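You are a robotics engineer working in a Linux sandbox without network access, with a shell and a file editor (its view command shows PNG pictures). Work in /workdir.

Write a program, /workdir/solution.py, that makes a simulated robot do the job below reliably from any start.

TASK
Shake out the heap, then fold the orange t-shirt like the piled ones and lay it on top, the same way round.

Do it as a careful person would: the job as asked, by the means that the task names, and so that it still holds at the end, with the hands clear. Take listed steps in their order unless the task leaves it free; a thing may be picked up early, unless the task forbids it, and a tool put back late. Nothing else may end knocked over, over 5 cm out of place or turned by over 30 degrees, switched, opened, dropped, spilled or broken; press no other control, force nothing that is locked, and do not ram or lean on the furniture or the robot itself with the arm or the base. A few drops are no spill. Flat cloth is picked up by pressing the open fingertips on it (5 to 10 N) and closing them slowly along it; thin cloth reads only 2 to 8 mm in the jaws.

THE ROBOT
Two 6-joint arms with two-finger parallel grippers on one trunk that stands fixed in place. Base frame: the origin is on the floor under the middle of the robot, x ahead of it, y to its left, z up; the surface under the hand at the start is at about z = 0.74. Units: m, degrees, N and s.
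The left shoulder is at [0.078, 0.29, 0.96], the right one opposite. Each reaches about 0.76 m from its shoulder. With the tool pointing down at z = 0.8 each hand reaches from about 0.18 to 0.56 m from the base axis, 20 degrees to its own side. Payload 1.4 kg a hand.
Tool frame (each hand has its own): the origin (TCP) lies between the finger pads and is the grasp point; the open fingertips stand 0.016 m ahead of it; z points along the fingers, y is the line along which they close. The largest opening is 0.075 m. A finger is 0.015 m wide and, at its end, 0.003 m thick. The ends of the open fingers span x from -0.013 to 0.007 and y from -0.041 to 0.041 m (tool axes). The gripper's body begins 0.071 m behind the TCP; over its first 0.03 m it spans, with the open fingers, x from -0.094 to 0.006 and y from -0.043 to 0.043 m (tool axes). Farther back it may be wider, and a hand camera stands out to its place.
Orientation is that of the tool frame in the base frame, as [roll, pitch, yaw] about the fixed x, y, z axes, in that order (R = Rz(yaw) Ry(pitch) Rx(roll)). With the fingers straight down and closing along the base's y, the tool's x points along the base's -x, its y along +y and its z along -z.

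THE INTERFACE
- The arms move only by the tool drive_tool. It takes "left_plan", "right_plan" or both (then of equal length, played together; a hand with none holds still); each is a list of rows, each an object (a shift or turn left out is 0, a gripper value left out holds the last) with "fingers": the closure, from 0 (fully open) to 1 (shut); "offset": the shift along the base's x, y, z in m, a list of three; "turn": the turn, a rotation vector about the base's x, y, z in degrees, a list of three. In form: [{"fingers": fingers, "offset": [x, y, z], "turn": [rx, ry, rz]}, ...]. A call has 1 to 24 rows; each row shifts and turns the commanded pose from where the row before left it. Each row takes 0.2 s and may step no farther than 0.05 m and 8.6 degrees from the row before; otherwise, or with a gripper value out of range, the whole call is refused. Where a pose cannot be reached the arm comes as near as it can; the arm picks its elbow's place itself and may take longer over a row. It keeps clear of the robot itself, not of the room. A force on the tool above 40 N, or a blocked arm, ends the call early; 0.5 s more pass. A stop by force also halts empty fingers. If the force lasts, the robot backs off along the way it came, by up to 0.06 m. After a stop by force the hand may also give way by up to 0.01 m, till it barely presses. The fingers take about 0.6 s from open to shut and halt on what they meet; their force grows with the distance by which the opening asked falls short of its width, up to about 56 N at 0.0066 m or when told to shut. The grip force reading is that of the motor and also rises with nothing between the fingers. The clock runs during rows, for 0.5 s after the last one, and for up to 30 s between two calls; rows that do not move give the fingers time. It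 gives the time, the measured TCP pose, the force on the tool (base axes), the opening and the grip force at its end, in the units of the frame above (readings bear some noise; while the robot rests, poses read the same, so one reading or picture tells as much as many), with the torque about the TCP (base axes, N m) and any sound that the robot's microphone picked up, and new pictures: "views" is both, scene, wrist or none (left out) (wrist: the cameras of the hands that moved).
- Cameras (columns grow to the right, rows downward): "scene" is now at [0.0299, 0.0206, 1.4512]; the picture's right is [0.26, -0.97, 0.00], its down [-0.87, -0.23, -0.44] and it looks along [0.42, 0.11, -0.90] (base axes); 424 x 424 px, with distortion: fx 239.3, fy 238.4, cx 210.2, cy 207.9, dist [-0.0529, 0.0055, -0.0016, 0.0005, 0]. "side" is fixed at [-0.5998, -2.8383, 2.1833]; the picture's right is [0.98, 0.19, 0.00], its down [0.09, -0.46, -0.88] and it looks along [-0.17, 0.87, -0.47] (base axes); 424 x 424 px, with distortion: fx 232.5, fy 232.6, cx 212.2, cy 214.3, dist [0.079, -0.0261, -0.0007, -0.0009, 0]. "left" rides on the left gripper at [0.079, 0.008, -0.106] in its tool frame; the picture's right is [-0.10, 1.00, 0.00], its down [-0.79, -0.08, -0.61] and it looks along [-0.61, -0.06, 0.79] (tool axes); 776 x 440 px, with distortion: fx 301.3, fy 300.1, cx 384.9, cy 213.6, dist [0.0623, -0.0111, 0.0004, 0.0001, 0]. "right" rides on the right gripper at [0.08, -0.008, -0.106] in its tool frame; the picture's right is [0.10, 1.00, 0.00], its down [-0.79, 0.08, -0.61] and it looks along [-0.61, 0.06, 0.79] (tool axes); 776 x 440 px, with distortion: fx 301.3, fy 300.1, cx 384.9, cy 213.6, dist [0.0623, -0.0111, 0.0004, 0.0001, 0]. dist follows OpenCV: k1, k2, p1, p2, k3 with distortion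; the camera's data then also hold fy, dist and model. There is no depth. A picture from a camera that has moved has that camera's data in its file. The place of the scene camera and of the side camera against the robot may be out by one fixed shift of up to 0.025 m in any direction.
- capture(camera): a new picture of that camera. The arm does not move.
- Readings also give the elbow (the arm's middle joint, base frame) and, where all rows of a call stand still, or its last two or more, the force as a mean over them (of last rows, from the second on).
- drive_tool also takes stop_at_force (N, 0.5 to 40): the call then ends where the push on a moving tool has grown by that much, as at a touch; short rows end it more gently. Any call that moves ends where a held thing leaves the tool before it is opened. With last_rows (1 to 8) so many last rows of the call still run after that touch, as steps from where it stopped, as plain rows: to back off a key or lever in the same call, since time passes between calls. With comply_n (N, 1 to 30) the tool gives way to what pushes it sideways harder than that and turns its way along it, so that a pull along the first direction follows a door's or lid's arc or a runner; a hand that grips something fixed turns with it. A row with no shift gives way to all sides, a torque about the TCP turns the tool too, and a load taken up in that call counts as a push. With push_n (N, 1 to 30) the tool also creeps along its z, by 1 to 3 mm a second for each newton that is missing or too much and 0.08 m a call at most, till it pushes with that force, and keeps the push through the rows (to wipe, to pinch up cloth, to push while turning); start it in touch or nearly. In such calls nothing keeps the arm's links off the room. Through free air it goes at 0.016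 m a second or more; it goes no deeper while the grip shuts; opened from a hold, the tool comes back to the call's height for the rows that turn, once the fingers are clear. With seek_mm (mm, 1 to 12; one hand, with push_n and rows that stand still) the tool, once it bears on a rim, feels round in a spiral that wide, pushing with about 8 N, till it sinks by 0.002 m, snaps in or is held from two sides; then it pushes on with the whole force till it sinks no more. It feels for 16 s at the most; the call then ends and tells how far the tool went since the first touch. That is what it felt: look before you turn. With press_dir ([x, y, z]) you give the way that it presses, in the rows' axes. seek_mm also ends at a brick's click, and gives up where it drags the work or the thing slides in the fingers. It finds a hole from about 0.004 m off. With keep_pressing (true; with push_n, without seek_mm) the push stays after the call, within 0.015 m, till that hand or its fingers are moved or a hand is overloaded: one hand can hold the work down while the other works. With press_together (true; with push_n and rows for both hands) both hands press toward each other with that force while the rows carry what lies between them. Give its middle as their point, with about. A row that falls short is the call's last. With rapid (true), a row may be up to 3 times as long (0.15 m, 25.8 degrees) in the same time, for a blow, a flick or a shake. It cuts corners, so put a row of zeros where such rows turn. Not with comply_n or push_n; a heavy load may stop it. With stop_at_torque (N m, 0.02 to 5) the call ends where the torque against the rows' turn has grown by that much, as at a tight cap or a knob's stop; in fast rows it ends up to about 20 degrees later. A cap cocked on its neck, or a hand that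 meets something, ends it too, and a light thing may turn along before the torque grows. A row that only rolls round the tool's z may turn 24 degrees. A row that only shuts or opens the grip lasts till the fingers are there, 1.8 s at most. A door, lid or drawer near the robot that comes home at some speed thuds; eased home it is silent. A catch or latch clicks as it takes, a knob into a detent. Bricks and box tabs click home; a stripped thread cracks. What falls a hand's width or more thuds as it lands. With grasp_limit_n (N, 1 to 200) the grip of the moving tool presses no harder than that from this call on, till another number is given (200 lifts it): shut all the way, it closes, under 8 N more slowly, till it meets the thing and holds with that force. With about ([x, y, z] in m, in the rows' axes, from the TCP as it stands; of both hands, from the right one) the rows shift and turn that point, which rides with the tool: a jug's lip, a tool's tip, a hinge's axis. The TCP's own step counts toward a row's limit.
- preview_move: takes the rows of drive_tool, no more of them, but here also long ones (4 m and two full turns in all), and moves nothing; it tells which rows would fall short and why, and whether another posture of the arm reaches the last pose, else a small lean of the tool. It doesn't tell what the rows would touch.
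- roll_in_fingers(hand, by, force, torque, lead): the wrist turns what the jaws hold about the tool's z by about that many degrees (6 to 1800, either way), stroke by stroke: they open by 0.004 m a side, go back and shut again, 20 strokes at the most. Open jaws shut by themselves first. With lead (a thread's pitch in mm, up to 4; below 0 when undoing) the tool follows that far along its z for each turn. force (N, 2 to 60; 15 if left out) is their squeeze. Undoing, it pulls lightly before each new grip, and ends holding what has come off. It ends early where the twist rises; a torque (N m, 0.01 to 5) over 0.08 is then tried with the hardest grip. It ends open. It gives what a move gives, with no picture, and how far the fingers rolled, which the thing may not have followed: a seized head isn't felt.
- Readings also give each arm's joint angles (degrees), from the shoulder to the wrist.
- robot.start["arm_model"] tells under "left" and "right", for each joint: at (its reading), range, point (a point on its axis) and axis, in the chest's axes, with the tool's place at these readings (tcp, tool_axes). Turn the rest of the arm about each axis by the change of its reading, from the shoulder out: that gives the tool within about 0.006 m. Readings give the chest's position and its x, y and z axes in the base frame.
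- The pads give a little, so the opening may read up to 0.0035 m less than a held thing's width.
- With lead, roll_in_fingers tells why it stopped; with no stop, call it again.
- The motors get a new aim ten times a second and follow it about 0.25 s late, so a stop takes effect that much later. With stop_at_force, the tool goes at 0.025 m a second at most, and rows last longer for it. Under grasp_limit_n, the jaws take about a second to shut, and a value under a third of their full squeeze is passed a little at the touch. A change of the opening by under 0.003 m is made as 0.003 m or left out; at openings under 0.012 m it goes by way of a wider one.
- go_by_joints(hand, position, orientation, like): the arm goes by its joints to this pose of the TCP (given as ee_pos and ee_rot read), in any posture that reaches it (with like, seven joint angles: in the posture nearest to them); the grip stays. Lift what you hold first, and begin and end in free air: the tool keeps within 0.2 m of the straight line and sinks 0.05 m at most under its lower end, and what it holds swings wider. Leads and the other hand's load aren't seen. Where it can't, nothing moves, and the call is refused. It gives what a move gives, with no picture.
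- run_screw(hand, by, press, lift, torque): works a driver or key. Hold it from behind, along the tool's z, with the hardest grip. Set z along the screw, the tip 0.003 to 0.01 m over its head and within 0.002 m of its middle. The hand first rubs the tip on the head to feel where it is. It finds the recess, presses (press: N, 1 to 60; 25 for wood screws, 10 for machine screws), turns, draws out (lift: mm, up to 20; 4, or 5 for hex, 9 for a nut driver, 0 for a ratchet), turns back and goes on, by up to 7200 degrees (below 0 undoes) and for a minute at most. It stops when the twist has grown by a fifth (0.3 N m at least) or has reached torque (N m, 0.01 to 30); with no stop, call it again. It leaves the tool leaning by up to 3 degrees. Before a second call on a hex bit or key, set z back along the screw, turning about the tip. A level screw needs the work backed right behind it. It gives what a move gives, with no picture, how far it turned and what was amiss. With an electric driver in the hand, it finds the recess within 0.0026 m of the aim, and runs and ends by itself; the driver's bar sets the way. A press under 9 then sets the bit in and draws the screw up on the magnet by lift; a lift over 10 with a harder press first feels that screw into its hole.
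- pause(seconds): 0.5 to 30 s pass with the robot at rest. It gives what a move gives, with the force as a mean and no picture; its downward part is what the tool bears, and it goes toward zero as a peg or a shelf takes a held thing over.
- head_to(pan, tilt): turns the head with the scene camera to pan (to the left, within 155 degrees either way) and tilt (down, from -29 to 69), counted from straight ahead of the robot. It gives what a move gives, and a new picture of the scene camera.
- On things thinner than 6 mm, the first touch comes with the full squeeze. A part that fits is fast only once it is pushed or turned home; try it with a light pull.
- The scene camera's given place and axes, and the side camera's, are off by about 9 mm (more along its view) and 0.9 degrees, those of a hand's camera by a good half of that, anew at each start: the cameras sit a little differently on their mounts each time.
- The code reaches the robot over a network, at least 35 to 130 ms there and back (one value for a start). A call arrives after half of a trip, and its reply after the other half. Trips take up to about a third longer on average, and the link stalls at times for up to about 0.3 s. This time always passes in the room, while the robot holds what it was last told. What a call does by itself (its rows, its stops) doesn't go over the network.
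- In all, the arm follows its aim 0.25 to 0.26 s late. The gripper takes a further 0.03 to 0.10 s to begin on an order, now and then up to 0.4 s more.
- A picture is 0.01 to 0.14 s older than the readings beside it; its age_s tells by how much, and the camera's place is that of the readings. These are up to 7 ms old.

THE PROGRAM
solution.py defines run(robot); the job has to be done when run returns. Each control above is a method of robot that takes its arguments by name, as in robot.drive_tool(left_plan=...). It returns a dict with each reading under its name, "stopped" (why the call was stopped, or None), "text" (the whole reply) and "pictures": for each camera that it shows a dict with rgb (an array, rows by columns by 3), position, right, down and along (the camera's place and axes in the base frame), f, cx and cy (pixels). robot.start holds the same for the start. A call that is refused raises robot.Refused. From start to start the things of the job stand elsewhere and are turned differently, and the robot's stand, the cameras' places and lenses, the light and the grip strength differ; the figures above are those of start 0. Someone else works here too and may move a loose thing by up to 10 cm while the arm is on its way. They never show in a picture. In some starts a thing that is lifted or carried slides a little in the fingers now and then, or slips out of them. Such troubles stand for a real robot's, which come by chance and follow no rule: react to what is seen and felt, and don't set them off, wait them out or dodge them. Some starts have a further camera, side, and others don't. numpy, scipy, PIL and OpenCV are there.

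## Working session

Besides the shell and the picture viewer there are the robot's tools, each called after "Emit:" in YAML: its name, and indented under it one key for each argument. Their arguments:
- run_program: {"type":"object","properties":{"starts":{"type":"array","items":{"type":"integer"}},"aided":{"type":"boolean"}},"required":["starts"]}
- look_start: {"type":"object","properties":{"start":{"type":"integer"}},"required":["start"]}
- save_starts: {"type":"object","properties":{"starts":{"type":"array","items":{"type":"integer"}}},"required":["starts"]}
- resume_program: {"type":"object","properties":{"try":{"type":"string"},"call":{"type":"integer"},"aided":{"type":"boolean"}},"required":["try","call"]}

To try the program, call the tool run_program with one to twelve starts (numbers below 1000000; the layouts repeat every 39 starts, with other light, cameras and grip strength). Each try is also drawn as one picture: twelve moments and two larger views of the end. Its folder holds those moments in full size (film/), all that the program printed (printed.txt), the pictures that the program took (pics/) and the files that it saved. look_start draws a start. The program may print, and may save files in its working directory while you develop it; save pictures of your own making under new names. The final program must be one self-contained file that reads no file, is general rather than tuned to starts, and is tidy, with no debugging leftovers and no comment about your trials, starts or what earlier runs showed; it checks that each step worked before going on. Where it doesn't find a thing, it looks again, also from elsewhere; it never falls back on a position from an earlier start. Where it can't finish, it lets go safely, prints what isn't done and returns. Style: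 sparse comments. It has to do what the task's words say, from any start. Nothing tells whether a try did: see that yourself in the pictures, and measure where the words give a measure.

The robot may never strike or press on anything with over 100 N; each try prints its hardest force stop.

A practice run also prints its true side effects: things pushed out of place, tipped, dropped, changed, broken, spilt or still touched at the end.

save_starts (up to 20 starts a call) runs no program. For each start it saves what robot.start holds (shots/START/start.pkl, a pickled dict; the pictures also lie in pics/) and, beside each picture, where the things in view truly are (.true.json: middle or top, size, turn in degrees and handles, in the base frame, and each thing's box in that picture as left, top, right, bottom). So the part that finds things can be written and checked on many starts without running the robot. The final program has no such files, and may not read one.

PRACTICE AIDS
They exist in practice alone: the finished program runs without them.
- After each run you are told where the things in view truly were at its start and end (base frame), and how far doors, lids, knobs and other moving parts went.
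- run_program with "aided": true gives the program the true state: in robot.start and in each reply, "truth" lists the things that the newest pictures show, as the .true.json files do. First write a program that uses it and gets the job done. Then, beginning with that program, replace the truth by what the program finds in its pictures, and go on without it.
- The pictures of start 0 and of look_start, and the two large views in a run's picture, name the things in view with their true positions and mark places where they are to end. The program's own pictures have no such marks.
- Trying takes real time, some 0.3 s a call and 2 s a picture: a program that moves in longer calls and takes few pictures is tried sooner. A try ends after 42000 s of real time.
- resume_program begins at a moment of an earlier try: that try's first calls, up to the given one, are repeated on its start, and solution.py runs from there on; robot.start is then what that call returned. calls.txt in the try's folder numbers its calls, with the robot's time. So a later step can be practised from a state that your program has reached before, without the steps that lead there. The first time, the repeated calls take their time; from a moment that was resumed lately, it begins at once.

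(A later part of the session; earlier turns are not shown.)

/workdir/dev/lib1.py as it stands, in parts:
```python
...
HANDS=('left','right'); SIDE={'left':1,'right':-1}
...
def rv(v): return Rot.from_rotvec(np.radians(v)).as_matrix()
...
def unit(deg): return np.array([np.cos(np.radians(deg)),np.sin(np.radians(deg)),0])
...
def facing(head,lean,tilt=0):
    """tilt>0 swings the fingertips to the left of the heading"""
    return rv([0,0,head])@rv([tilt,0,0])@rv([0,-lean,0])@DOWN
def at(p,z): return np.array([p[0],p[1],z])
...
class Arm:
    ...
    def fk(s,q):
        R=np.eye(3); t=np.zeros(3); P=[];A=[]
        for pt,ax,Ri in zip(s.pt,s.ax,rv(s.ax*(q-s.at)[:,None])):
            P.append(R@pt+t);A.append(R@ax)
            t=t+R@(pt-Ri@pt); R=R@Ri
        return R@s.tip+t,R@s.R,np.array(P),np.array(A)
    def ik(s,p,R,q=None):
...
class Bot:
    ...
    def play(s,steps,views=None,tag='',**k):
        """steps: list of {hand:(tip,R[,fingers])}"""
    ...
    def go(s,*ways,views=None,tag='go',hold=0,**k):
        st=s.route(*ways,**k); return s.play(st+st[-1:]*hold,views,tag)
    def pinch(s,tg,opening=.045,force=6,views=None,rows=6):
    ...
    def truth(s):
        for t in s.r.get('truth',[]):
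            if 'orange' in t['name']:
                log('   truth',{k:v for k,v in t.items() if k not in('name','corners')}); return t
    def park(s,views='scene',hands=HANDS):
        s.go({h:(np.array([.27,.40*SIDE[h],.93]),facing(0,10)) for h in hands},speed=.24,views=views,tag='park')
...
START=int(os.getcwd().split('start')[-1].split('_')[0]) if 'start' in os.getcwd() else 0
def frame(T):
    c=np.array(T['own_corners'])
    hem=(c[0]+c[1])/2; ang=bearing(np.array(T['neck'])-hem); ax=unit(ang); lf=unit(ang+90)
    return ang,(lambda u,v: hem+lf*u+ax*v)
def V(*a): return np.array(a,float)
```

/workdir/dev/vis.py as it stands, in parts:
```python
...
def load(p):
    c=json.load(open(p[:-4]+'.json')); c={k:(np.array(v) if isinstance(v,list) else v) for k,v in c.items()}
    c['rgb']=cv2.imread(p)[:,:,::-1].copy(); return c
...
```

```bash
cd /workdir; cat dev/e5.py; echo ------; cat dev/e6.py; echo -----; cat dev/vis.py; cat dev/mont.py; cat dev/sm.py; cat dev/kin.py
```

```text
def side(b,ang,P):
    tg={'left':(P(-.120,.018),facing(ang-30,10)),'right':(P(-.188,.272),facing(ang+62,35))}
    b.go({h:(at(p,.86),R) for h,(p,R) in tg.items()})
    g=b.pinch(tg,views='both')
    def hang(x,z,a,fl,fr):
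        d=V(np.cos(np.radians(a)),0,np.sin(np.radians(a)))
        return {'left':(V(x,.19,z)+d*.044,rv([0,-fl,0])@facing(-105,15)),'right':(V(x,-.073,z)+d*.11,rv([0,-fr,0])@facing(-10,0,25))}
    mid={'left':(V(.33,.10,.93),facing(-55,20)),'right':(V(.51,-.08,.98),facing(30,35))}
    b.go({h:(p+UP*.05+unit(ang+90)*.02,R) for h,(p,R) in g.items()},mid,hang(.38,1.07,90,30,42),speed=.2,views='both',tag='lift'); b.truth()
    b.go(hang(.25,1.06,90,30,42),speed=.15,hold=1,views='scene',tag='back'); b.truth()
    b.go(hang(.33,1.0,80,25,35),hang(.45,.88,70,15,25),speed=.2,views='both',tag='lay1'); b.truth()
    b.go(hang(.56,.76,50,10,25),speed=.18,views='both',tag='lay2'); b.truth()
    b.go(hang(.56,.745,90,5,20),hang(.56,.745,130,0,10),hang(.56,.752,170,0,5),speed=.12,views='both',tag='fold'); b.truth()
def line(b,ang,P,hemhead):
    tg={'left':(P(.08,.322),facing(ang,32)),'right':(P(.08,.012),facing(ang+hemhead,25 if hemhead else 10))}
    b.go({h:(at(p,.86),R) for h,(p,R) in tg.items()})
    g=b.pinch(tg,views='both')
    def both(y,z,ll,lr): return {'left':(V(.595,y,z),facing(0,ll)),'right':(V(.275,y,z),rv([0,-lr,0])@facing(hemhead,25 if hemhead else 10,0 if hemhead else 20))}
    b.go({h:(p+UP*.06-unit(ang+90)*.01,R) for h,(p,R) in g.items()},both(.12,.92,40,5),both(.12,1.05,48,15),speed=.2,views='both',tag='lift'); b.truth()
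    b.go(both(.06,1.0,45,12),both(0,.93,42,8),both(-.04,.885,42,5),speed=.15,views='both',tag='lay1'); b.truth()
    b.go(both(.02,.89,40,5),both(.09,.87,38,3),speed=.12,views='both',tag='lay2'); b.truth()
    b.go(both(.14,.82,35,0),both(.17,.76,32,0),speed=.12,views='both',tag='lay3'); b.truth()
def run(robot):
    b=Bot(robot); ang,P=frame(b.truth())
    b.r=robot.head_to(pan=0,tilt=62)
    [lambda:line(b,ang,P,85),lambda:line(b,ang,P,0),lambda:side(b,ang,P)][START//39]()
    b.play([{h:(*b.cmd[h],.65) for h in HANDS}],tag='open')
    b.go({h:(b.cmd[h][0]+UP*.07,b.cmd[h][1]) for h in HANDS},speed=.12,tag='up',views='both')
    b.park(); b.truth()
------
def run(robot):
    b=Bot(robot); b.park(views=None); rng=np.random.default_rng(START); D=[]
    t0=time.time()
    while len(D)<350 and time.time()-t0<500:
        c=V(rng.uniform(.28,.55),rng.uniform(-.25,.2),rng.uniform(.76,1.05)); a=rng.uniform(-10,170); d=rng.uniform(.03,.16)
        tg={}
        for h in HANDS:
            p=c+SIDE[h]*unit(a)*d+UP*rng.normal()*.02
            az=bearing(p-V(.06,.3*SIDE[h],0))
            tg[h]=(p,rv(unit(az-90)*rng.uniform(0,55))@rv(unit(az)*rng.normal()*15)@facing(az+rng.uniform(-90,90),0))
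        if max(b.arm[h].ik(*tg[h])[1] for h in HANDS)>1e-3: continue
        # first row: 0.12 m back from the target along each arm, then small steps
        st=[{h:(tg[h][0]+SIDE[h]*V(-.02*SIDE[h],.2,0)*(1-s),tg[h][1]) for h in HANDS} for s in np.linspace(0,1,21)]
        if max(b.arm[h].ik(*s[h])[1] for h in HANDS for s in st[::5])>1e-3: continue
        plans={}
        for h in HANDS:
            p0,R0=b.cmd[h]; rows=[]
            for s in st:
                p,R=s[h]; rows.append({'offset':(p-TIP*R[:,2]-p0+TIP*R0[:,2]).tolist(),'turn':rvec(R@R0.T).tolist()}); p0,R0=p,R
            plans[h+'_plan']=rows
        try: D.append((st,robot.preview_move(**plans)['text']))
        except Exception as e: print(e)
    pickle.dump((robot.start['arm_model'],D),open('data.pkl','wb'))
    print(len(D),time.time()-t0)
-----
import numpy as np, cv2, json
def load(p):
    c=json.load(open(p[:-4]+'.json')); c={k:(np.array(v) if isinstance(v,list) else v) for k,v in c.items()}
    c['rgb']=cv2.imread(p)[:,:,::-1].copy(); return c
def project(c,P):
    d=np.asarray(P,float)-c['position']; z=d@c['along']; x=d@c['right']/z; y=d@c['down']/z
    k1,k2,p1,p2,k3=c['dist']; r=x*x+y*y; g=1+k1*r+k2*r*r
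    u=c['f']*(x*g+2*p1*x*y+p2*(r+2*x*x))+c['cx']; v=c['fy']*(y*g+p1*(r+2*y*y)+2*p2*x*y)+c['cy']
    bad=(z<=0)|(r>3.2)
    return np.stack([np.where(bad,-9,u),np.where(bad,-9,v)],-1)
def top(c,z=.743,x=(.12,.75),y=(-.6,.45),s=.001):
    X,Y=np.meshgrid(np.arange(x[1],x[0],-s),np.arange(y[1],y[0],-s),indexing='ij')
    uv=project(c,np.stack([X,Y,np.full_like(X,z)],-1)).astype(np.float32)
    return cv2.remap(c['rgb'],uv[...,0],uv[...,1],cv2.INTER_CUBIC)
def grid(im,x,y,s):
    im=im.copy()
    for v in np.arange(np.ceil(x[0]*20)/20,x[1],.05):
        r=int(round((x[1]-v)/s)); im[r:r+1,::4]=255; cv2.putText(im,'%.2f'%v,(2,r-2),0,.35,(255,255,0),1)
    for v in np.arange(np.ceil(y[0]*20)/20,y[1],.05):
        r=int(round((y[1]-v)/s)); im[::4,r:r+1]=255; cv2.putText(im,'%.2f'%v,(r+2,10),0,.35,(255,255,0),1)
    return im
if __name__=='__main__':
    import sys
    x=(.12,.72);y=(-.55,.4);s=.001
    ims=[grid(top(load(f),.745,x,y,s),x,y,s) for f in sys.argv[1:]]
    if len(ims)%2 and len(ims)>1: ims.append(ims[0]*0)
    out=ims[0] if len(ims)==1 else np.vstack([np.hstack(ims[i:i+2]) for i in range(0,len(ims),2)])
    cv2.imwrite('/workdir/m.png',out[:,:,::-1])
import sys,cv2,numpy as np
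# mont.py out cols scale files...
cols=int(sys.argv[1]); H=int(sys.argv[2]); fs=sys.argv[3:]
ims=[]
for f in fs:
    i=cv2.imread(f); i=cv2.resize(i,(int(i.shape[1]*H/i.shape[0]),H),interpolation=cv2.INTER_CUBIC if H>i.shape[0] else cv2.INTER_AREA)
    cv2.putText(i,'/'.join(f.split('/')[-3::2])[:-4],(4,14),0,.45,(0,255,255),1); ims.append(i)
rows=[np.hstack(ims[i:i+cols]) for i in range(0,len(ims),cols)]
W=max(r.shape[1] for r in rows)
cv2.imwrite('/workdir/m.png',np.vstack([np.pad(r,((0,0),(0,W-r.shape[1]),(0,0))) for r in rows]))
import sys,glob,cv2,numpy as np
# scene crops of runs, one block per run
sys.path.insert(0,'/workdir/dev')
rows=[]; cols=6; S=330
for d in sys.argv[1:]:
    fs=sorted(glob.glob(d+'/pics/*_scene.png'))[1:]
    ims=[]
    for f in fs:
        i=cv2.imread(f)[70:290,95:315]; i=cv2.resize(i,(S,S),interpolation=cv2.INTER_CUBIC)
        cv2.putText(i,d.split('/')[-1][4:]+' '+f.split('/')[-1][:3],(4,14),0,.45,(0,255,255),1); ims.append(i)
    while len(ims)%cols: ims.append(np.zeros((S,S,3),np.uint8))
    rows+=[np.hstack(ims[i:i+cols]) for i in range(0,len(ims),cols)]
cv2.imwrite('/workdir/m.png',np.vstack(rows))
import numpy as np, pickle
from scipy.spatial.transform import Rotation as Rot
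from scipy.optimize import least_squares
st=pickle.load(open('/workdir/shots/1/start.pkl','rb'))
def rodr(a,t):
    K=np.array([[0,-a[2],a[1]],[a[2],0,-a[0]],[-a[1],a[0],0]])
    return np.eye(3)+np.sin(t)*K+(1-np.cos(t))*K@K
class Kin:
    def __init__(s,m):
        idx=[0,1,3,4,5,6]
        s.at=np.array(m['at'])[idx]; s.rng=np.array(m['range'])[idx]
        s.pt=np.array(m['point'])[idx]+[0,0,.96]; s.ax=np.array(m['axis'])[idx]
        s.ax/=np.linalg.norm(s.ax,axis=1)[:,None]
        s.tcp=np.array(m['tcp'])+[0,0,.96]; s.R=np.array(m['tool_axes']).T
    def fk(s,q,full=False):
        R=np.eye(3); t=np.zeros(3); P=[];A=[]
        for i in range(6):
            P.append(R@s.pt[i]+t);A.append(R@s.ax[i])
            Ri=rodr(s.ax[i],np.radians(q[i]-s.at[i]))
            t=t+R@(s.pt[i]-Ri@s.pt[i]); R=R@Ri
        if full: return R@s.tcp+t,R@s.R,np.array(P),np.array(A)
        return R@s.tcp+t,R@s.R
    def ik(s,p,R,q0=None,it=60):
        q=s.at.copy() if q0 is None else q0.copy()
        for k in range(it):
            pp,RR,P,A=s.fk(q,True)
            e=np.r_[p-pp,0.2*Rot.from_matrix(R@RR.T).as_rotvec()]
            if np.linalg.norm(e)<1e-4: break
            J=np.vstack([np.cross(A,pp-P).T,0.2*A.T])
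            dq=J.T@np.linalg.solve(J@J.T+1e-4*np.eye(6),e)
            dq=np.degrees(dq); dq*=min(1,20/np.abs(dq).max())
            q=np.clip(q+dq,s.rng[:,0],s.rng[:,1])
        return q,np.linalg.norm(e)
K={h:Kin(st['arm_model'][h]) for h in('left','right')}
R0=np.diag([-1.,1,-1])
def ori(yaw=0,lean=0,toward=0):
    t=np.radians(toward)
    return rodr(np.array([np.sin(t),-np.cos(t),0]),np.radians(lean))@rodr([0,0,1],np.radians(yaw))@R0
if __name__=='__main__':
    k=K['left']
    for z in(.755,.82,.95,1.1,1.2):
      for lean in(0,20,40,60):
        out=[]
        for yaw in(0,90,-90):
            ok=[]
            for r in np.arange(0.05,0.8,.01):
                q,e=k.ik(np.array([.06+r,.3,z]),ori(yaw,lean,0))
                if e<2e-3: ok.append(r)
            out.append('%d: %.2f-%.2f'%(yaw,min(ok),max(ok)) if ok else '-')
        print(z,lean,out)
```

```bash
cd /workdir; ls runs/009_start39 runs/009_start39/pics runs/009_start39/film; cat runs/009_start39/log.txt; cat runs/009_start39/calls.txt; cat start0/pics/000_scene.json; ls shots/0 shots/0/pics; cat shots/0/pics/000_scene.true.json
```

```text
runs/009_start39:
calls.txt
film
film.png
log.txt
pics
printed.txt
solution.py

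runs/009_start39/film:
00_0s.png
01_1s.png
02_7s.png
03_14s.png
04_17s.png
05_19s.png
06_19s.png
07_21s.png
08_23s.png
09_26s.png
10_29s.png
11_29s.png

runs/009_start39/pics:
000_left.json
000_left.png
000_right.json
000_right.png
000_scene.json
000_scene.png
000_side.json
000_side.png
001_scene.json
001_scene.png
006_left.json
006_left.png
007_right.json
007_right.png
008_left.json
008_left.png
008_right.json
008_right.png
008_scene.json
008_scene.png
009_left.json
009_left.png
009_right.json
009_right.png
009_scene.json
009_scene.png
010_left.json
010_left.png
010_right.json
010_right.png
010_scene.json
010_scene.png
011_left.json
011_left.png
011_right.json
011_right.png
011_scene.json
011_scene.png
012_left.json
012_left.png
012_right.json
012_right.png
012_scene.json
012_scene.png
014_left.json
014_left.png
014_right.json
014_right.png
014_scene.json
014_scene.png
015_scene.json
015_scene.png
   truth {'centre': [0.484, 0.076, 0.742], 'top_z': 0.749, 'own_corners': [[0.283, 0.18, 0.742], [0.325, -0.085, 0.744], [0.602, -0.117, 0.743], [0.538, 0.296, 0.743]], 'lies_open': 1.0, 'neck': [0.643, 0.1, 0.742]}
go         t=3.6 real=2 stopped in row 9 (left hand): the arm was blocked (arm near the other arm); the commanded pose is now the measured one
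     l [0.563 0.17  0.87 ] err [-47.  -5.  10.] [-1.  5. -1.] F [3.7, -0.8, -0.4] gap 0.075 0.0
     r [0.304 0.095 0.866] err [  0. -33.   6.] [-0.  2. -1.] F [2.0, 4.0, -0.6] gap 0.075 0.0
over       t=4.8 real=3 
     l [0.609 0.172 0.79 ] err [-1. -4. 13.] [-1. -1. -0.] F [-4.2, 1.0, 1.3] gap 0.0449 0.1
     r [0.305 0.126 0.787] err [ 2. -3. 10.] [ 1. -0.  0.] F [-1.0, -3.4, 0.9] gap 0.0449 0.0
press      t=6.9 real=10 
     l [0.6   0.176 0.748] err [17. -6. 38.] [-1. -5. -0.] F [-0.29, -0.82, 7.91] gap 0.0449 0.0
     r [0.302 0.12  0.744] err [ 5.  5. 23.] [ 2. -1.  0.] F [-0.32, -1.41, 4.69] gap 0.0449 0.1
close      t=14.3 real=62 
     l [0.602 0.173 0.748] err [19. -8. 38.] [-2. -5. -0.] F [-2.8, -0.5, 6.8] gap 0.0048 6.1
     r [0.303 0.123 0.744] err [ 7.  7. 23.] [ 2. -1.  0.] F [-1.2, -1.8, 4.1] gap 0.0042 17.3
lift       t=16.9 real=80 
     l [0.591 0.12  1.049] err [-4. -0. -1.] [-0.  1. -0.] F [4.6, -3.2, 2.4] gap 0.0046 5.1
     r [0.285 0.117 1.058] err [10. -3.  8.] [ 1. -2. -1.] F [-1.9, -5.2, -5.1] gap 0.0041 16.6
   truth {'centre': [0.452, 0.121, 0.967], 'top_z': 1.076, 'own_corners': [[0.276, 0.132, 1.025], [0.262, 0.127, 0.877], [0.523, 0.113, 0.78], [0.543, 0.137, 0.934]], 'lies_open': 0.12, 'neck': [0.613, 0.12, 0.982]}
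lay1       t=19.1 real=93 
     l [ 0.59  -0.036  0.903] err [-5.  4. 18.] [-0. -0. -1.] F [3.6, -2.0, -0.1] gap 0.0046 5.7
     r [ 0.282 -0.04   0.893] err [ 7. -0.  8.] [ 0. -1. -1.] F [2.8, 2.5, 0.2] gap 0.0041 16.5
   truth {'centre': [0.452, -0.028, 0.818], 'top_z': 0.909, 'own_corners': [[0.273, -0.029, 0.855], [0.27, -0.006, 0.742], [0.529, 0.076, 0.744], [0.546, -0.014, 0.782]], 'lies_open': 0.27, 'neck': [0.612, -0.039, 0.833]}
lay2       t=20.9 real=104 
     l [0.588 0.096 0.874] err [-7.  6.  4.] [0. 1. 0.] F [5.8, -3.7, -0.3] gap 0.0046 5.4
     r [0.281 0.088 0.88 ] err [ 6. -2. 10.] [ 1. -2. -0.] F [-1.8, -4.7, -1.7] gap 0.0041 16.2
   truth {'centre': [0.451, 0.074, 0.804], 'top_z': 0.896, 'own_corners': [[0.273, 0.098, 0.844], [0.265, 0.009, 0.747], [0.528, 0.078, 0.741], [0.542, 0.12, 0.758]], 'lies_open': 0.39, 'neck': [0.611, 0.083, 0.805]}
lay3       t=22.7 real=116 
     l [0.589 0.175 0.778] err [-6.  5. 18.] [-0. -0. -0.] F [0.2, -1.0, 1.4] gap 0.0046 6.0
     r [0.281 0.166 0.772] err [ 6. -4. 12.] [ 1. -1. -1.] F [-1.0, -5.0, 1.7] gap 0.0041 16.4
   truth {'centre': [0.453, 0.112, 0.751], 'top_z': 0.787, 'own_corners': [[0.276, 0.176, 0.742], [0.268, 0.013, 0.749], [0.529, 0.079, 0.741], [0.526, 0.125, 0.741]], 'lies_open': 0.64, 'neck': [0.612, 0.124, 0.742]}
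open       t=24.6 real=126 
     l [0.589 0.175 0.778] err [-6.  5. 18.] [-0. -0. -0.] F [-3.83, 0.58, 1.42] gap 0.0266 0.0
     r [0.285 0.165 0.772] err [10. -5. 12.] [ 0. -2. -1.] F [-0.5, -1.45, 0.3] gap 0.026 0.0
up         t=25.8 real=128 
     l [0.591 0.174 0.836] err [-4.  4.  6.] [-0. -0. -0.] F [8.3, -2.8, -1.3] gap 0.0266 0.1
     r [0.276 0.167 0.83 ] err [ 1. -3. -0.] [-0. -1. -0.] F [0.2, -0.5, -1.0] gap 0.026 0.1
park       t=29.0 real=130 
     l [0.271 0.408 0.945] err [ 1.  8. 15.] [-0. -1. -0.] F [1.3, -1.0, -0.6] gap 0.0266 0.2
     r [ 0.27  -0.4    0.937] err [0. 0. 7.] [ 0. -0. -1.] F [-1.6, 2.2, -2.2] gap 0.026 0.1
   truth {'centre': [0.453, 0.118, 0.746], 'top_z': 0.76, 'own_corners': [[0.279, 0.18, 0.742], [0.267, 0.013, 0.748], [0.529, 0.079, 0.741], [0.525, 0.125, 0.741]], 'lies_open': 0.72, 'neck': [0.611, 0.126, 0.742]}
1 1.2 s head_to
2 3.6 s drive_tool
3 4.8 s drive_tool
4 6.9 s drive_tool
5 7.0 s capture
6 7.1 s capture
7 14.3 s drive_tool
8 16.9 s drive_tool
9 19.1 s drive_tool
10 20.9 s drive_tool
11 22.7 s drive_tool
12 24.6 s drive_tool
13 25.8 s drive_tool
14 29.0 s drive_tool
{"position": [0.0299, 0.0206, 1.4512], "right": [0.2615, -0.9652, 0.0], "down": [-0.867, -0.2349, -0.4395], "along": [0.4242, 0.1149, -0.8982], "f": 239.3, "cx": 210.2, "cy": 207.9, "fy": 238.4, "dist": [-0.0529, 0.0055, -0.0016, 0.0005, 0], "model": "radial", "age_s": 0.021}shots/0:
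pics
start.pkl

shots/0/pics:
000_left.json
000_left.png
000_left.true.json
000_right.json
000_right.png
000_right.true.json
000_scene.json
000_scene.png
000_scene.true.json
000_side.json
000_side.png
000_side.true.json
{"time_s": 0.0, "things": [{"name": "orange baby t-shirt", "centre": [0.484, 0.076, 0.742], "corners": [[0.283, 0.18, 0.742], [0.325, -0.085, 0.744], [0.602, -0.117, 0.743], [0.538, 0.296, 0.743]], "top_z": 0.749, "own_corners": [[0.283, 0.18, 0.742], [0.325, -0.085, 0.744], [0.602, -0.117, 0.743], [0.538, 0.296, 0.743]], "lies_open": 1.0, "neck": [0.643, 0.1, 0.742], "box": [181, 140, 299, 232]}, {"name": "folded teal t-shirt", "centre": [0.426, -0.403, 0.794], "size": [0.163, 0.178, 0.02], "yaw": -96.0, "tilt": 0, "foot_top_z": [0.784, 0.804], "box": [365, 194, 419, 255]}, {"name": "folded blue t-shirt", "centre": [0.429, -0.406, 0.774], "size": [0.163, 0.178, 0.02], "yaw": -96.0, "tilt": 0, "foot_top_z": [0.762, 0.786], "box": [361, 208, 408, 256]}, {"name": "folded cream t-shirt", "centre": [0.426, -0.41, 0.754], "size": [0.163, 0.178, 0.02], "yaw": -97.0, "tilt": 0, "foot_top_z": [0.742, 0.766], "box": [357, 236, 404, 260]}, {"name": "clothes tray", "centre": [0.428, -0.403, 0.746], "size": [0.23, 0.26, 0.012], "yaw": -96.0, "tilt": 0, "foot_top_z": [0.74, 0.752], "box": [338, 189, 419, 280]}]}
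```

View /workdir/start0/pics/000_scene.png

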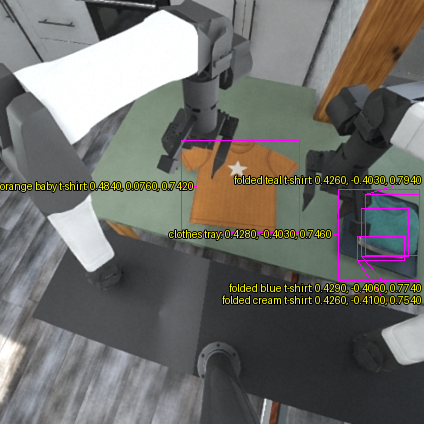

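```bash
cd /workdir; python3 dev/sm.py runs/009_start39; cp m.png m1.png; python3 dev/vis.py runs/009_start39/pics/001_scene.png runs/009_start39/pics/015_scene.png
```

```text
(no output)
```

View /workdir/m1.png

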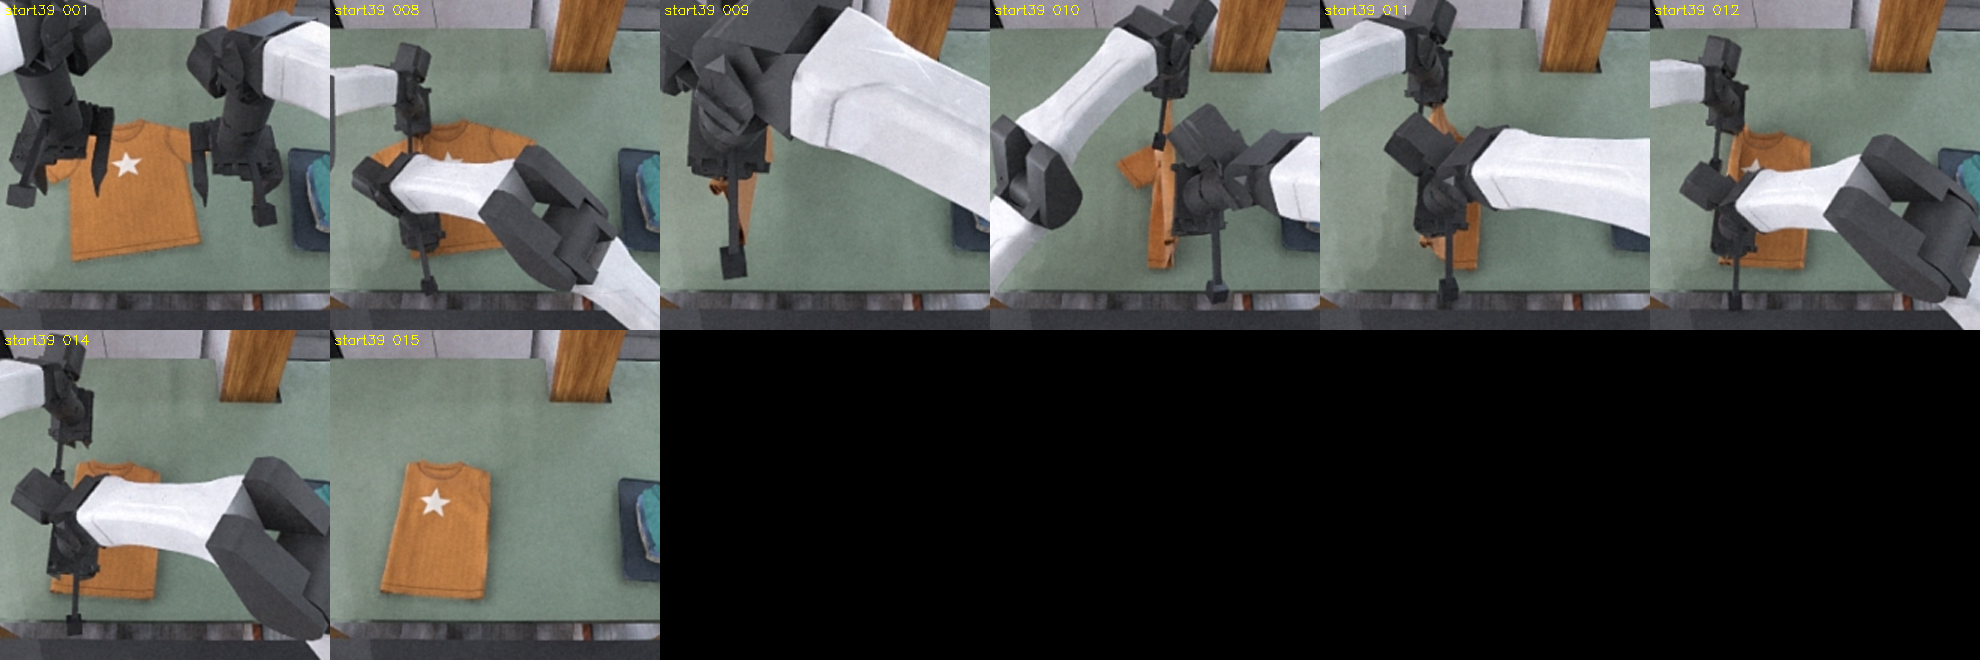

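View /workdir/m.png

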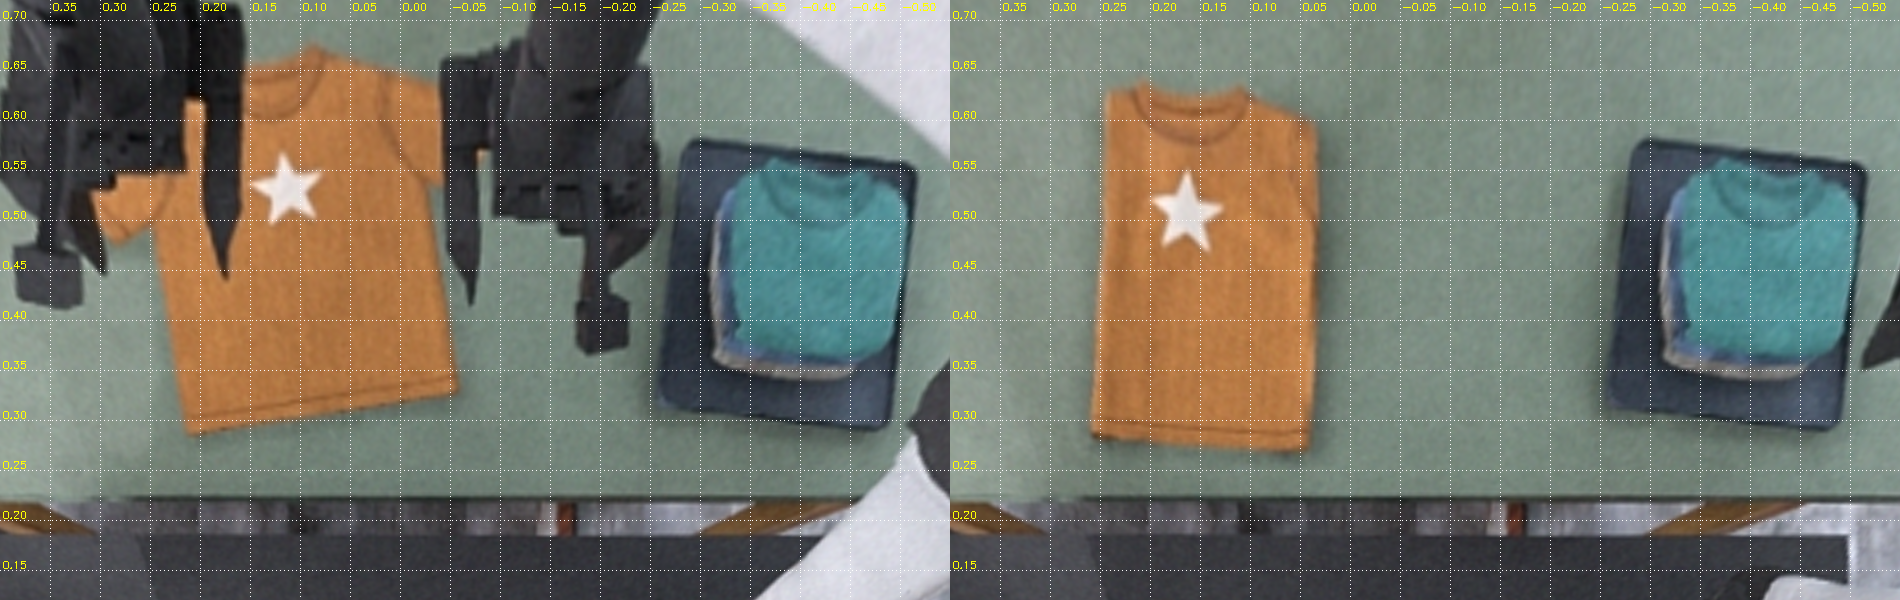

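View /workdir/runs/009_start39/film.png

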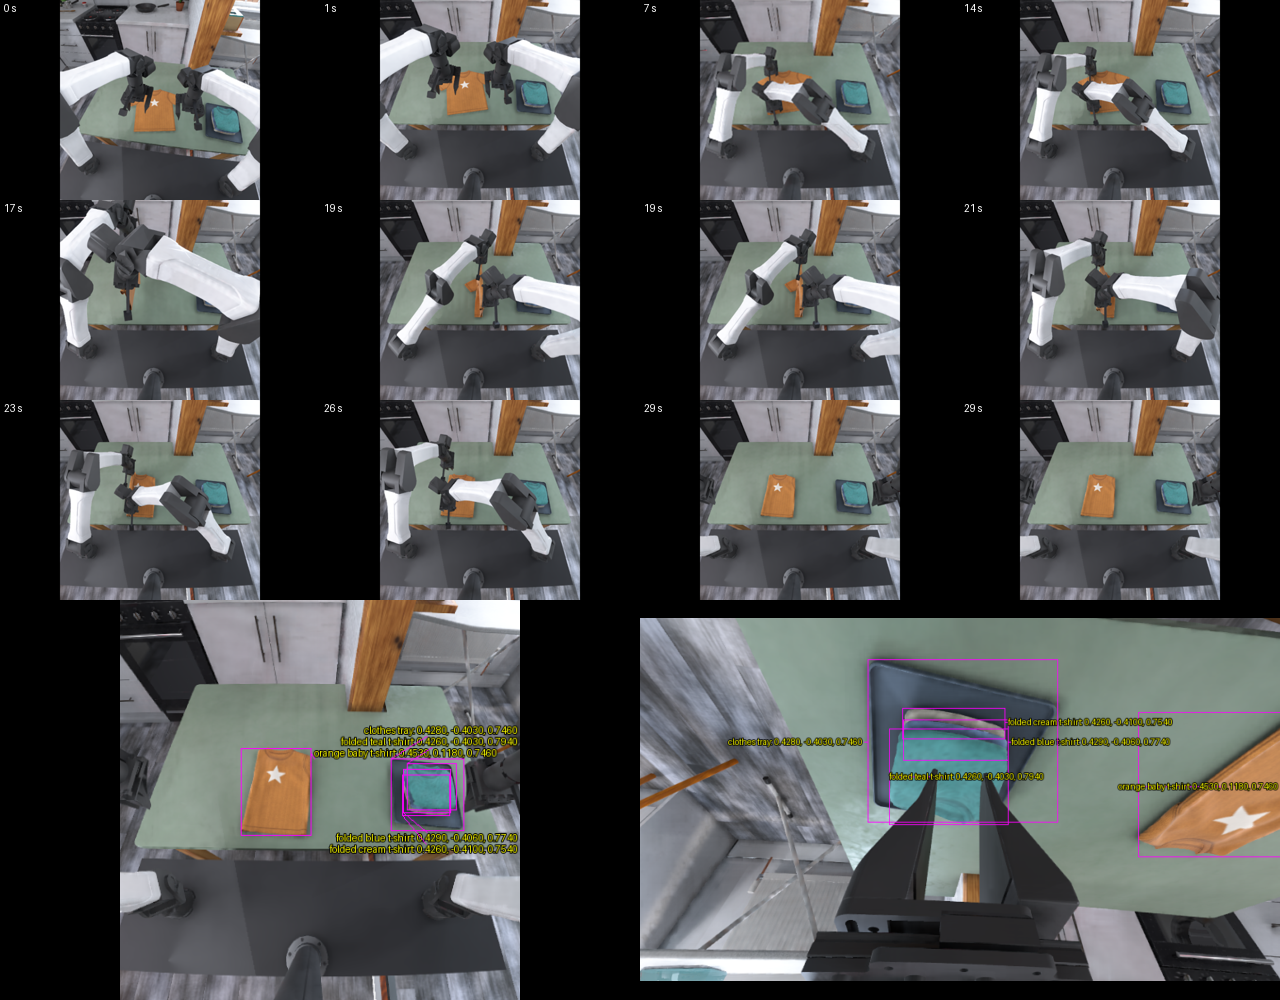

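```bash
cd /workdir; cat > dev/fitc.py <<'E'
import re,pickle,numpy as np,os,sys
os.chdir('/tmp'); exec(open('/workdir/dev/lib1.py').read())
import collections
X=[];Y=[];cnt=collections.Counter()
for s in (0,1):
    m,D=pickle.load(open(f'/workdir/runs/010_start{s}/data.pkl','rb'))
    A={h:Arm(m[h],[0,0,.96]) for h in HANDS}
    for st,t in D:
        f=re.findall(r'\(row (\d+): ([^;]*);',t)
        cnt[tuple(sorted(set(x[1] for x in f)))]+=1
        def feat(k):
            o=[]
            for h in HANDS:
                q,_=A[h].ik(*st[k][h]); p,R,P,Ax=A[h].fk(q); o.append((p,R,P,Ax))
            return o
        if not f: X.append(feat(20));Y.append(0)
        elif all('other arm' in x[1] for x in f):
            k=min(int(x[0]) for x in f)-1
            if k>=2: X.append(feat(k));Y.append(1);X.append(feat(k-1));Y.append(0)
print(cnt,len(Y),sum(Y))
pickle.dump((X,Y),open('/tmp/xy.pkl','wb'))
for st,t in D[:12]: print(t[:300])
E
python3 dev/fitc.py
```

```text
Counter({(): 575, ("the arm would meet the robot's body",): 78, ('the arm would meet the other arm',): 47}) 669 47
left hand would fall short: row 1, 2, 3, 4, 5, 6, 7, 8, 9, 10, 11, 12, 13, 14, 15, 16, 17, 18, 19, 20, 21 (row 1: the arm would meet the robot's body; short by 0.017 m and 5.0 degrees; another posture of the arm reaches the last pose)
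every row is in reach
every row is in reach
right hand would fall short: row 1, 2, 3, 4, 5, 6, 7, 8, 9, 10, 11, 12, 13, 14, 15, 16, 17, 18, 19, 20, 21 (row 1: the arm would meet the robot's body; short by 0.128 m and 49.0 degrees; no clear posture reaches the last pose from here)
every row is in reach
every row is in reach
every row is in reach
every row is in reach
every row is in reach
every row is in reach
every row is in reach
every row is in reach
```

```bash
cd /workdir; cat > dev/fitc2.py <<'E'
import pickle,numpy as np
from scipy.optimize import minimize
X,Y=pickle.load(open('/tmp/xy.pkl','rb')); Y=np.array(Y)
def pts(o,w):
    p,R,P,A=o
    z=R[:,2];x=R[:,0];y=R[:,1]
    L=[P[2]*.5+P[3]*.5,P[2]*.25+P[3]*.75,P[3],(P[3]+P[4])/2,P[4],P[5],P[5]+z*.04,p-z*.10,p-z*.045,p-z*.122+x*.08,p-z*.10-x*.06,P[3]+A[3]*.03,P[3]-A[3]*.03,P[4]-A[4]*.07]
    return np.array(L)
Pl=np.array([pts(x[0],0) for x in X]);Pr=np.array([pts(x[1],0) for x in X])
D=np.linalg.norm(Pl[:,:,None]-Pr[:,None],axis=-1)
def gap(r): return (D-r[:,None]-r[None]).reshape(len(D),-1).min(1)
r0=np.array([.04,.04,.045,.04,.045,.04,.04,.045,.03,.03,.03,.04,.04,.03])
def loss(r):
    g=gap(r); s=np.where(Y==1,g,-g)
    return np.log1p(np.exp(np.clip(s/.004,-50,50))).sum()+200*((r-r0)**2).sum()
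res=minimize(loss,r0,method='Powell'); r=res.x; g=gap(r)
print(r.round(3),res.fun)
print('blocked gaps',np.sort(g[Y==1]).round(3))
print('free smallest',np.sort(g[Y==0])[:50].round(3))
E
python3 dev/fitc2.py
```

```text
[ 0.04   0.02   0.033 -0.001  0.022  0.008  0.027  0.001 -0.008 -0.005
  0.037  0.039  0.006  0.01 ] 350.07184562947447
blocked gaps [-0.008 -0.006 -0.006 -0.006 -0.005 -0.005 -0.    -0.     0.     0.002
  0.003  0.004  0.004  0.005  0.005  0.006  0.006  0.007  0.007  0.007
  0.007  0.009  0.011  0.012  0.013  0.013  0.016  0.018  0.018  0.018
  0.019  0.02   0.02   0.021  0.023  0.024  0.025  0.028  0.028  0.03
  0.03   0.03   0.038  0.039  0.043  0.05   0.08 ]
free smallest [-0.044 -0.042 -0.041 -0.039 -0.035 -0.033 -0.027 -0.025 -0.022 -0.021
 -0.02  -0.019 -0.017 -0.017 -0.017 -0.017 -0.015 -0.015 -0.012 -0.012
 -0.011 -0.01  -0.009 -0.009 -0.008 -0.006 -0.006 -0.005 -0.004 -0.004
 -0.004 -0.003 -0.002 -0.002 -0.001 -0.001 -0.001 -0.     0.     0.001
  0.002  0.003  0.003  0.003  0.004  0.004  0.004  0.006  0.006  0.006]
```

```bash
cd /workdir; cat > dev/e7.py <<'E'
def phase1(b,ang,P,u,turn,zt,back,y0=.12):
    tg={'left':(P(u,.322),facing(ang,32)),'right':(P(u,.014),facing(ang,5))}
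    b.go({'left':(at(tg['left'][0],.88),tg['left'][1]),'right':(at(tg['right'][0],.88)-V(0,.1,0),tg['right'][1])},speed=.24)
    g=b.pinch(tg)
    def both(y,z,ll,lr): return {'left':(V(.595,y,z),facing(0,ll)),'right':(V(.277,y,z),rv([0,-lr,0])@facing(0,5,15))}
    b.go({h:(p+UP*.06-unit(ang+90)*.01,R) for h,(p,R) in g.items()},both(y0,.92,40,5),both(y0,1.07,50,15),speed=.2,tag='lift'); b.truth()
    b.play([both(y0,z,50,15) for z in (1.1,1.05,1.1,1.05,1.1,1.05,1.05,1.05,1.05)],views='scene',tag='shake',rapid=True); b.truth()
    yt=y0-turn
    b.go(both(y0-.06,1.0,45,12),both(y0-.12,.93,42,8),both(yt,zt,42,5),speed=.15,views='scene',tag='lay1'); b.truth()
    b.go(both(yt+back*.4,zt-.01,40,5),both(yt+back*.75,(zt+.76)/2,36,2),both(yt+back,.755,32,0),speed=.12,views='scene',tag='lay2'); b.truth()
    b.play([{h:(*b.cmd[h],.65) for h in HANDS}],tag='open')
    b.go({h:(b.cmd[h][0]+UP*.07,b.cmd[h][1]) for h in HANDS},speed=.12,tag='up')
    b.park(); return b.truth()
def pile(b):
    t=[t for t in b.r['truth'] if 'teal' in t['name']][0]
    return V(*t['centre']),t['yaw']+90
def phase2(b,T,pc,pa,opening,lean):
    h='right'
    p=V(*T['neck'])-unit(0)*.168
    R=facing(90,20)
    b.go({'left':(V(.36,.27,.90),facing(-90,50)),h:(at(p,.86),R)},speed=.24)
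    g=b.pinch({h:(p,R)},opening=opening)
    b.robot.capture(camera='left')
    b.go({h:(at(p,.85),R)},{h:(at(p,1.02),rv([0,-20,0])@R)},speed=.15,views='scene',tag='lift'); b.truth()
    b.robot.capture(camera='left')
    ax=unit(pa); top=.806
    def pose(d,z,l): return {h:(at(pc+ax*d,top+z),rv([0,0,pa])@rv([0,-l,0])@facing(90,0))}
    b.go(pose(.10,.21,25),speed=.15,hold=2,views='scene',tag='carry'); b.truth()
    b.go(pose(.09,.17,25),pose(.02,.13,35),speed=.1,views='scene',tag='lay1'); b.truth()
    b.go(pose(-.04,.07,lean-5),pose(-.075,.022,lean),speed=.1,views='both',tag='lay2'); b.truth()
    b.play([{h:(*b.cmd[h],.65)}],tag='open')
    p,R=b.cmd[h]
    b.go({h:(p-R[:,2]*.05,R)},{h:(p-R[:,2]*.05+UP*.08,R)},speed=.1,tag='out')
    b.go({h:(at(pc-ax*.1,.98),facing(pa,10))},views='wrist')
    b.go({h:(V(.2,-.52,.98),facing(-40,0))},views='scene'); b.truth()
def run(robot):
    b=Bot(robot); ang,P=frame(b.truth()); pc,pa=pile(b)
    b.r=robot.head_to(pan=0,tilt=62)
    k=START//39
    T=phase1(b,ang,P,*[(.075,.16,.87,.125),(.075,.18,.85,.14),(.075,.16,.885,.11),(.07,.18,.87,.14)][k])
    phase2(b,T,pc,pa,*[(.045,45),(.06,45),(.035,60),(.075,60)][k])
E
cat dev/lib1.py dev/e7.py > solution.py
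```

```text
(no output)
```

Emit:
run_program:
  starts: [0,39,78,117]
  aided: true

```text
start 0: the program ran to its end; ended at 52 s after 29 calls; force stops 0; side effects: none; picture: runs/011_start0/film.png
truly, at the start (base frame, m): orange baby t-shirt middle [0.484, 0.076, 0.742], its own corners (two of the hem, then the upper outer ends) [[0.283, 0.18, 0.742], [0.325, -0.085, 0.744], [0.602, -0.117, 0.743], [0.538, 0.296, 0.743]], the middle of its top edge [0.643, 0.1, 0.742], 100% lying open; folded teal t-shirt middle [0.426, -0.403, 0.794], turned -96.0 degrees; folded blue t-shirt middle [0.429, -0.406, 0.774], turned -96.0 degrees; folded cream t-shirt middle [0.426, -0.41, 0.754], turned -97.0 degrees; clothes tray middle [0.428, -0.403, 0.746], turned -96.0 degrees
truly, at the end (base frame, m): orange baby t-shirt middle [0.472, 0.157, 0.754], its own corners (two of the hem, then the upper outer ends) [[0.305, 0.182, 0.748], [0.297, 0.104, 0.742], [0.559, 0.06, 0.742], [0.547, 0.216, 0.744]], the middle of its top edge [0.623, 0.174, 0.747], 38% lying open
lift unreachable right 0.041
shake unreachable right 0.041
go unreachable right 0.052
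over unreachable right 0.047
press unreachable right 0.038
press unreachable right 0.05
press unreachable right 0.071
press unreachable right 0.105
close unreachable right 0.106
lift unreachable right 0.093
carry unreachable right 0.042

start 39: the program ran to its end; ended at 53 s after 29 calls; force stops 0; side effects: none; picture: runs/011_start39/film.png
truly, at the start (base frame, m): orange baby t-shirt middle [0.484, 0.076, 0.742], its own corners (two of the hem, then the upper outer ends) [[0.283, 0.18, 0.742], [0.325, -0.085, 0.744], [0.602, -0.117, 0.743], [0.538, 0.296, 0.743]], the middle of its top edge [0.643, 0.1, 0.742], 100% lying open; folded teal t-shirt middle [0.426, -0.403, 0.794], turned -96.0 degrees; folded blue t-shirt middle [0.429, -0.406, 0.774], turned -96.0 degrees; folded cream t-shirt middle [0.426, -0.41, 0.754], turned -97.0 degrees; clothes tray middle [0.428, -0.403, 0.746], turned -96.0 degrees
truly, at the end (base frame, m): orange baby t-shirt middle [0.473, 0.145, 0.752], its own corners (two of the hem, then the upper outer ends) [[0.304, 0.164, 0.752], [0.29, 0.087, 0.748], [0.553, 0.089, 0.741], [0.56, 0.216, 0.741]], the middle of its top edge [0.613, 0.147, 0.762], 42% lying open; folded teal t-shirt middle [0.426, -0.403, 0.794], turned -96.0 degrees; folded blue t-shirt middle [0.429, -0.406, 0.774], turned -96.0 degrees
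lift unreachable right 0.041
shake unreachable right 0.034
lay1 unreachable left 0.005
go unreachable right 0.033
over unreachable right 0.027
press unreachable right 0.017
press unreachable right 0.03
press unreachable right 0.05
press unreachable right 0.084
close unreachable right 0.085
lift unreachable right 0.076
carry unreachable right 0.027

start 78: the program ran to its end; ended at 54 s after 29 calls; force stops 0; side effects: none; picture: runs/011_start78/film.png
truly, at the start (base frame, m): orange baby t-shirt middle [0.484, 0.076, 0.742], its own corners (two of the hem, then the upper outer ends) [[0.283, 0.18, 0.742], [0.325, -0.085, 0.744], [0.602, -0.117, 0.743], [0.538, 0.296, 0.743]], the middle of its top edge [0.643, 0.1, 0.742], 100% lying open; folded teal t-shirt middle [0.426, -0.403, 0.794], turned -96.0 degrees; folded blue t-shirt middle [0.429, -0.406, 0.774], turned -96.0 degrees; folded cream t-shirt middle [0.426, -0.41, 0.754], turned -97.0 degrees; clothes tray middle [0.428, -0.403, 0.746], turned -96.0 degrees
truly, at the end (base frame, m): orange baby t-shirt middle [0.467, 0.123, 0.751], its own corners (two of the hem, then the upper outer ends) [[0.303, 0.14, 0.757], [0.29, 0.086, 0.742], [0.537, 0.07, 0.741], [0.547, 0.169, 0.741]], the middle of its top edge [0.621, 0.154, 0.749], 41% lying open; folded teal t-shirt middle [0.426, -0.403, 0.794], turned -96.0 degrees; folded blue t-shirt middle [0.429, -0.406, 0.774], turned -96.0 degrees; folded cream t-shirt middle [0.426, -0.41, 0.754], turned -97.0 degrees; clothes tray middle [0.428, -0.403, 0.746], turned -96.0 degrees
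lift unreachable right 0.04
shake unreachable right 0.031
go unreachable right 0.04
over unreachable right 0.035
press unreachable right 0.025
press unreachable right 0.033
press unreachable right 0.045
press unreachable right 0.067
close unreachable right 0.067
lift unreachable right 0.059
carry unreachable right 0.035
lay2 unreachable right 0.05
open unreachable right 0.05
out unreachable right 0.087

start 117: the program ran to its end; ended at 54 s after 29 calls; force stops 0; side effects: none; picture: runs/011_start117/film.png
truly, at the start (base frame, m): orange baby t-shirt middle [0.483, 0.076, 0.742], its own corners (two of the hem, then the upper outer ends) [[0.283, 0.181, 0.742], [0.325, -0.085, 0.744], [0.602, -0.117, 0.743], [0.538, 0.296, 0.743]], the middle of its top edge [0.642, 0.101, 0.742], 100% lying open; folded teal t-shirt middle [0.427, -0.403, 0.794], turned -96.0 degrees; folded blue t-shirt middle [0.43, -0.406, 0.774], turned -96.0 degrees; folded cream t-shirt middle [0.426, -0.41, 0.754], turned -97.0 degrees; clothes tray middle [0.428, -0.402, 0.746], turned -96.0 degrees
truly, at the end (base frame, m): orange baby t-shirt middle [0.482, 0.207, 0.756], its own corners (two of the hem, then the upper outer ends) [[0.314, 0.212, 0.749], [0.317, 0.162, 0.742], [0.572, 0.144, 0.744], [0.552, 0.241, 0.752]], the middle of its top edge [0.627, 0.213, 0.745], 30% lying open
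lift unreachable right 0.04
shake unreachable right 0.03
lay1 unreachable left 0.01
go unreachable right 0.074
over unreachable right 0.069
press unreachable right 0.062
press unreachable right 0.073
press unreachable right 0.102
press unreachable right 0.122
close unreachable right 0.123
lift unreachable right 0.11
carry unreachable right 0.066
lay2 unreachable right 0.048
open unreachable right 0.048
out unreachable right 0.084
```

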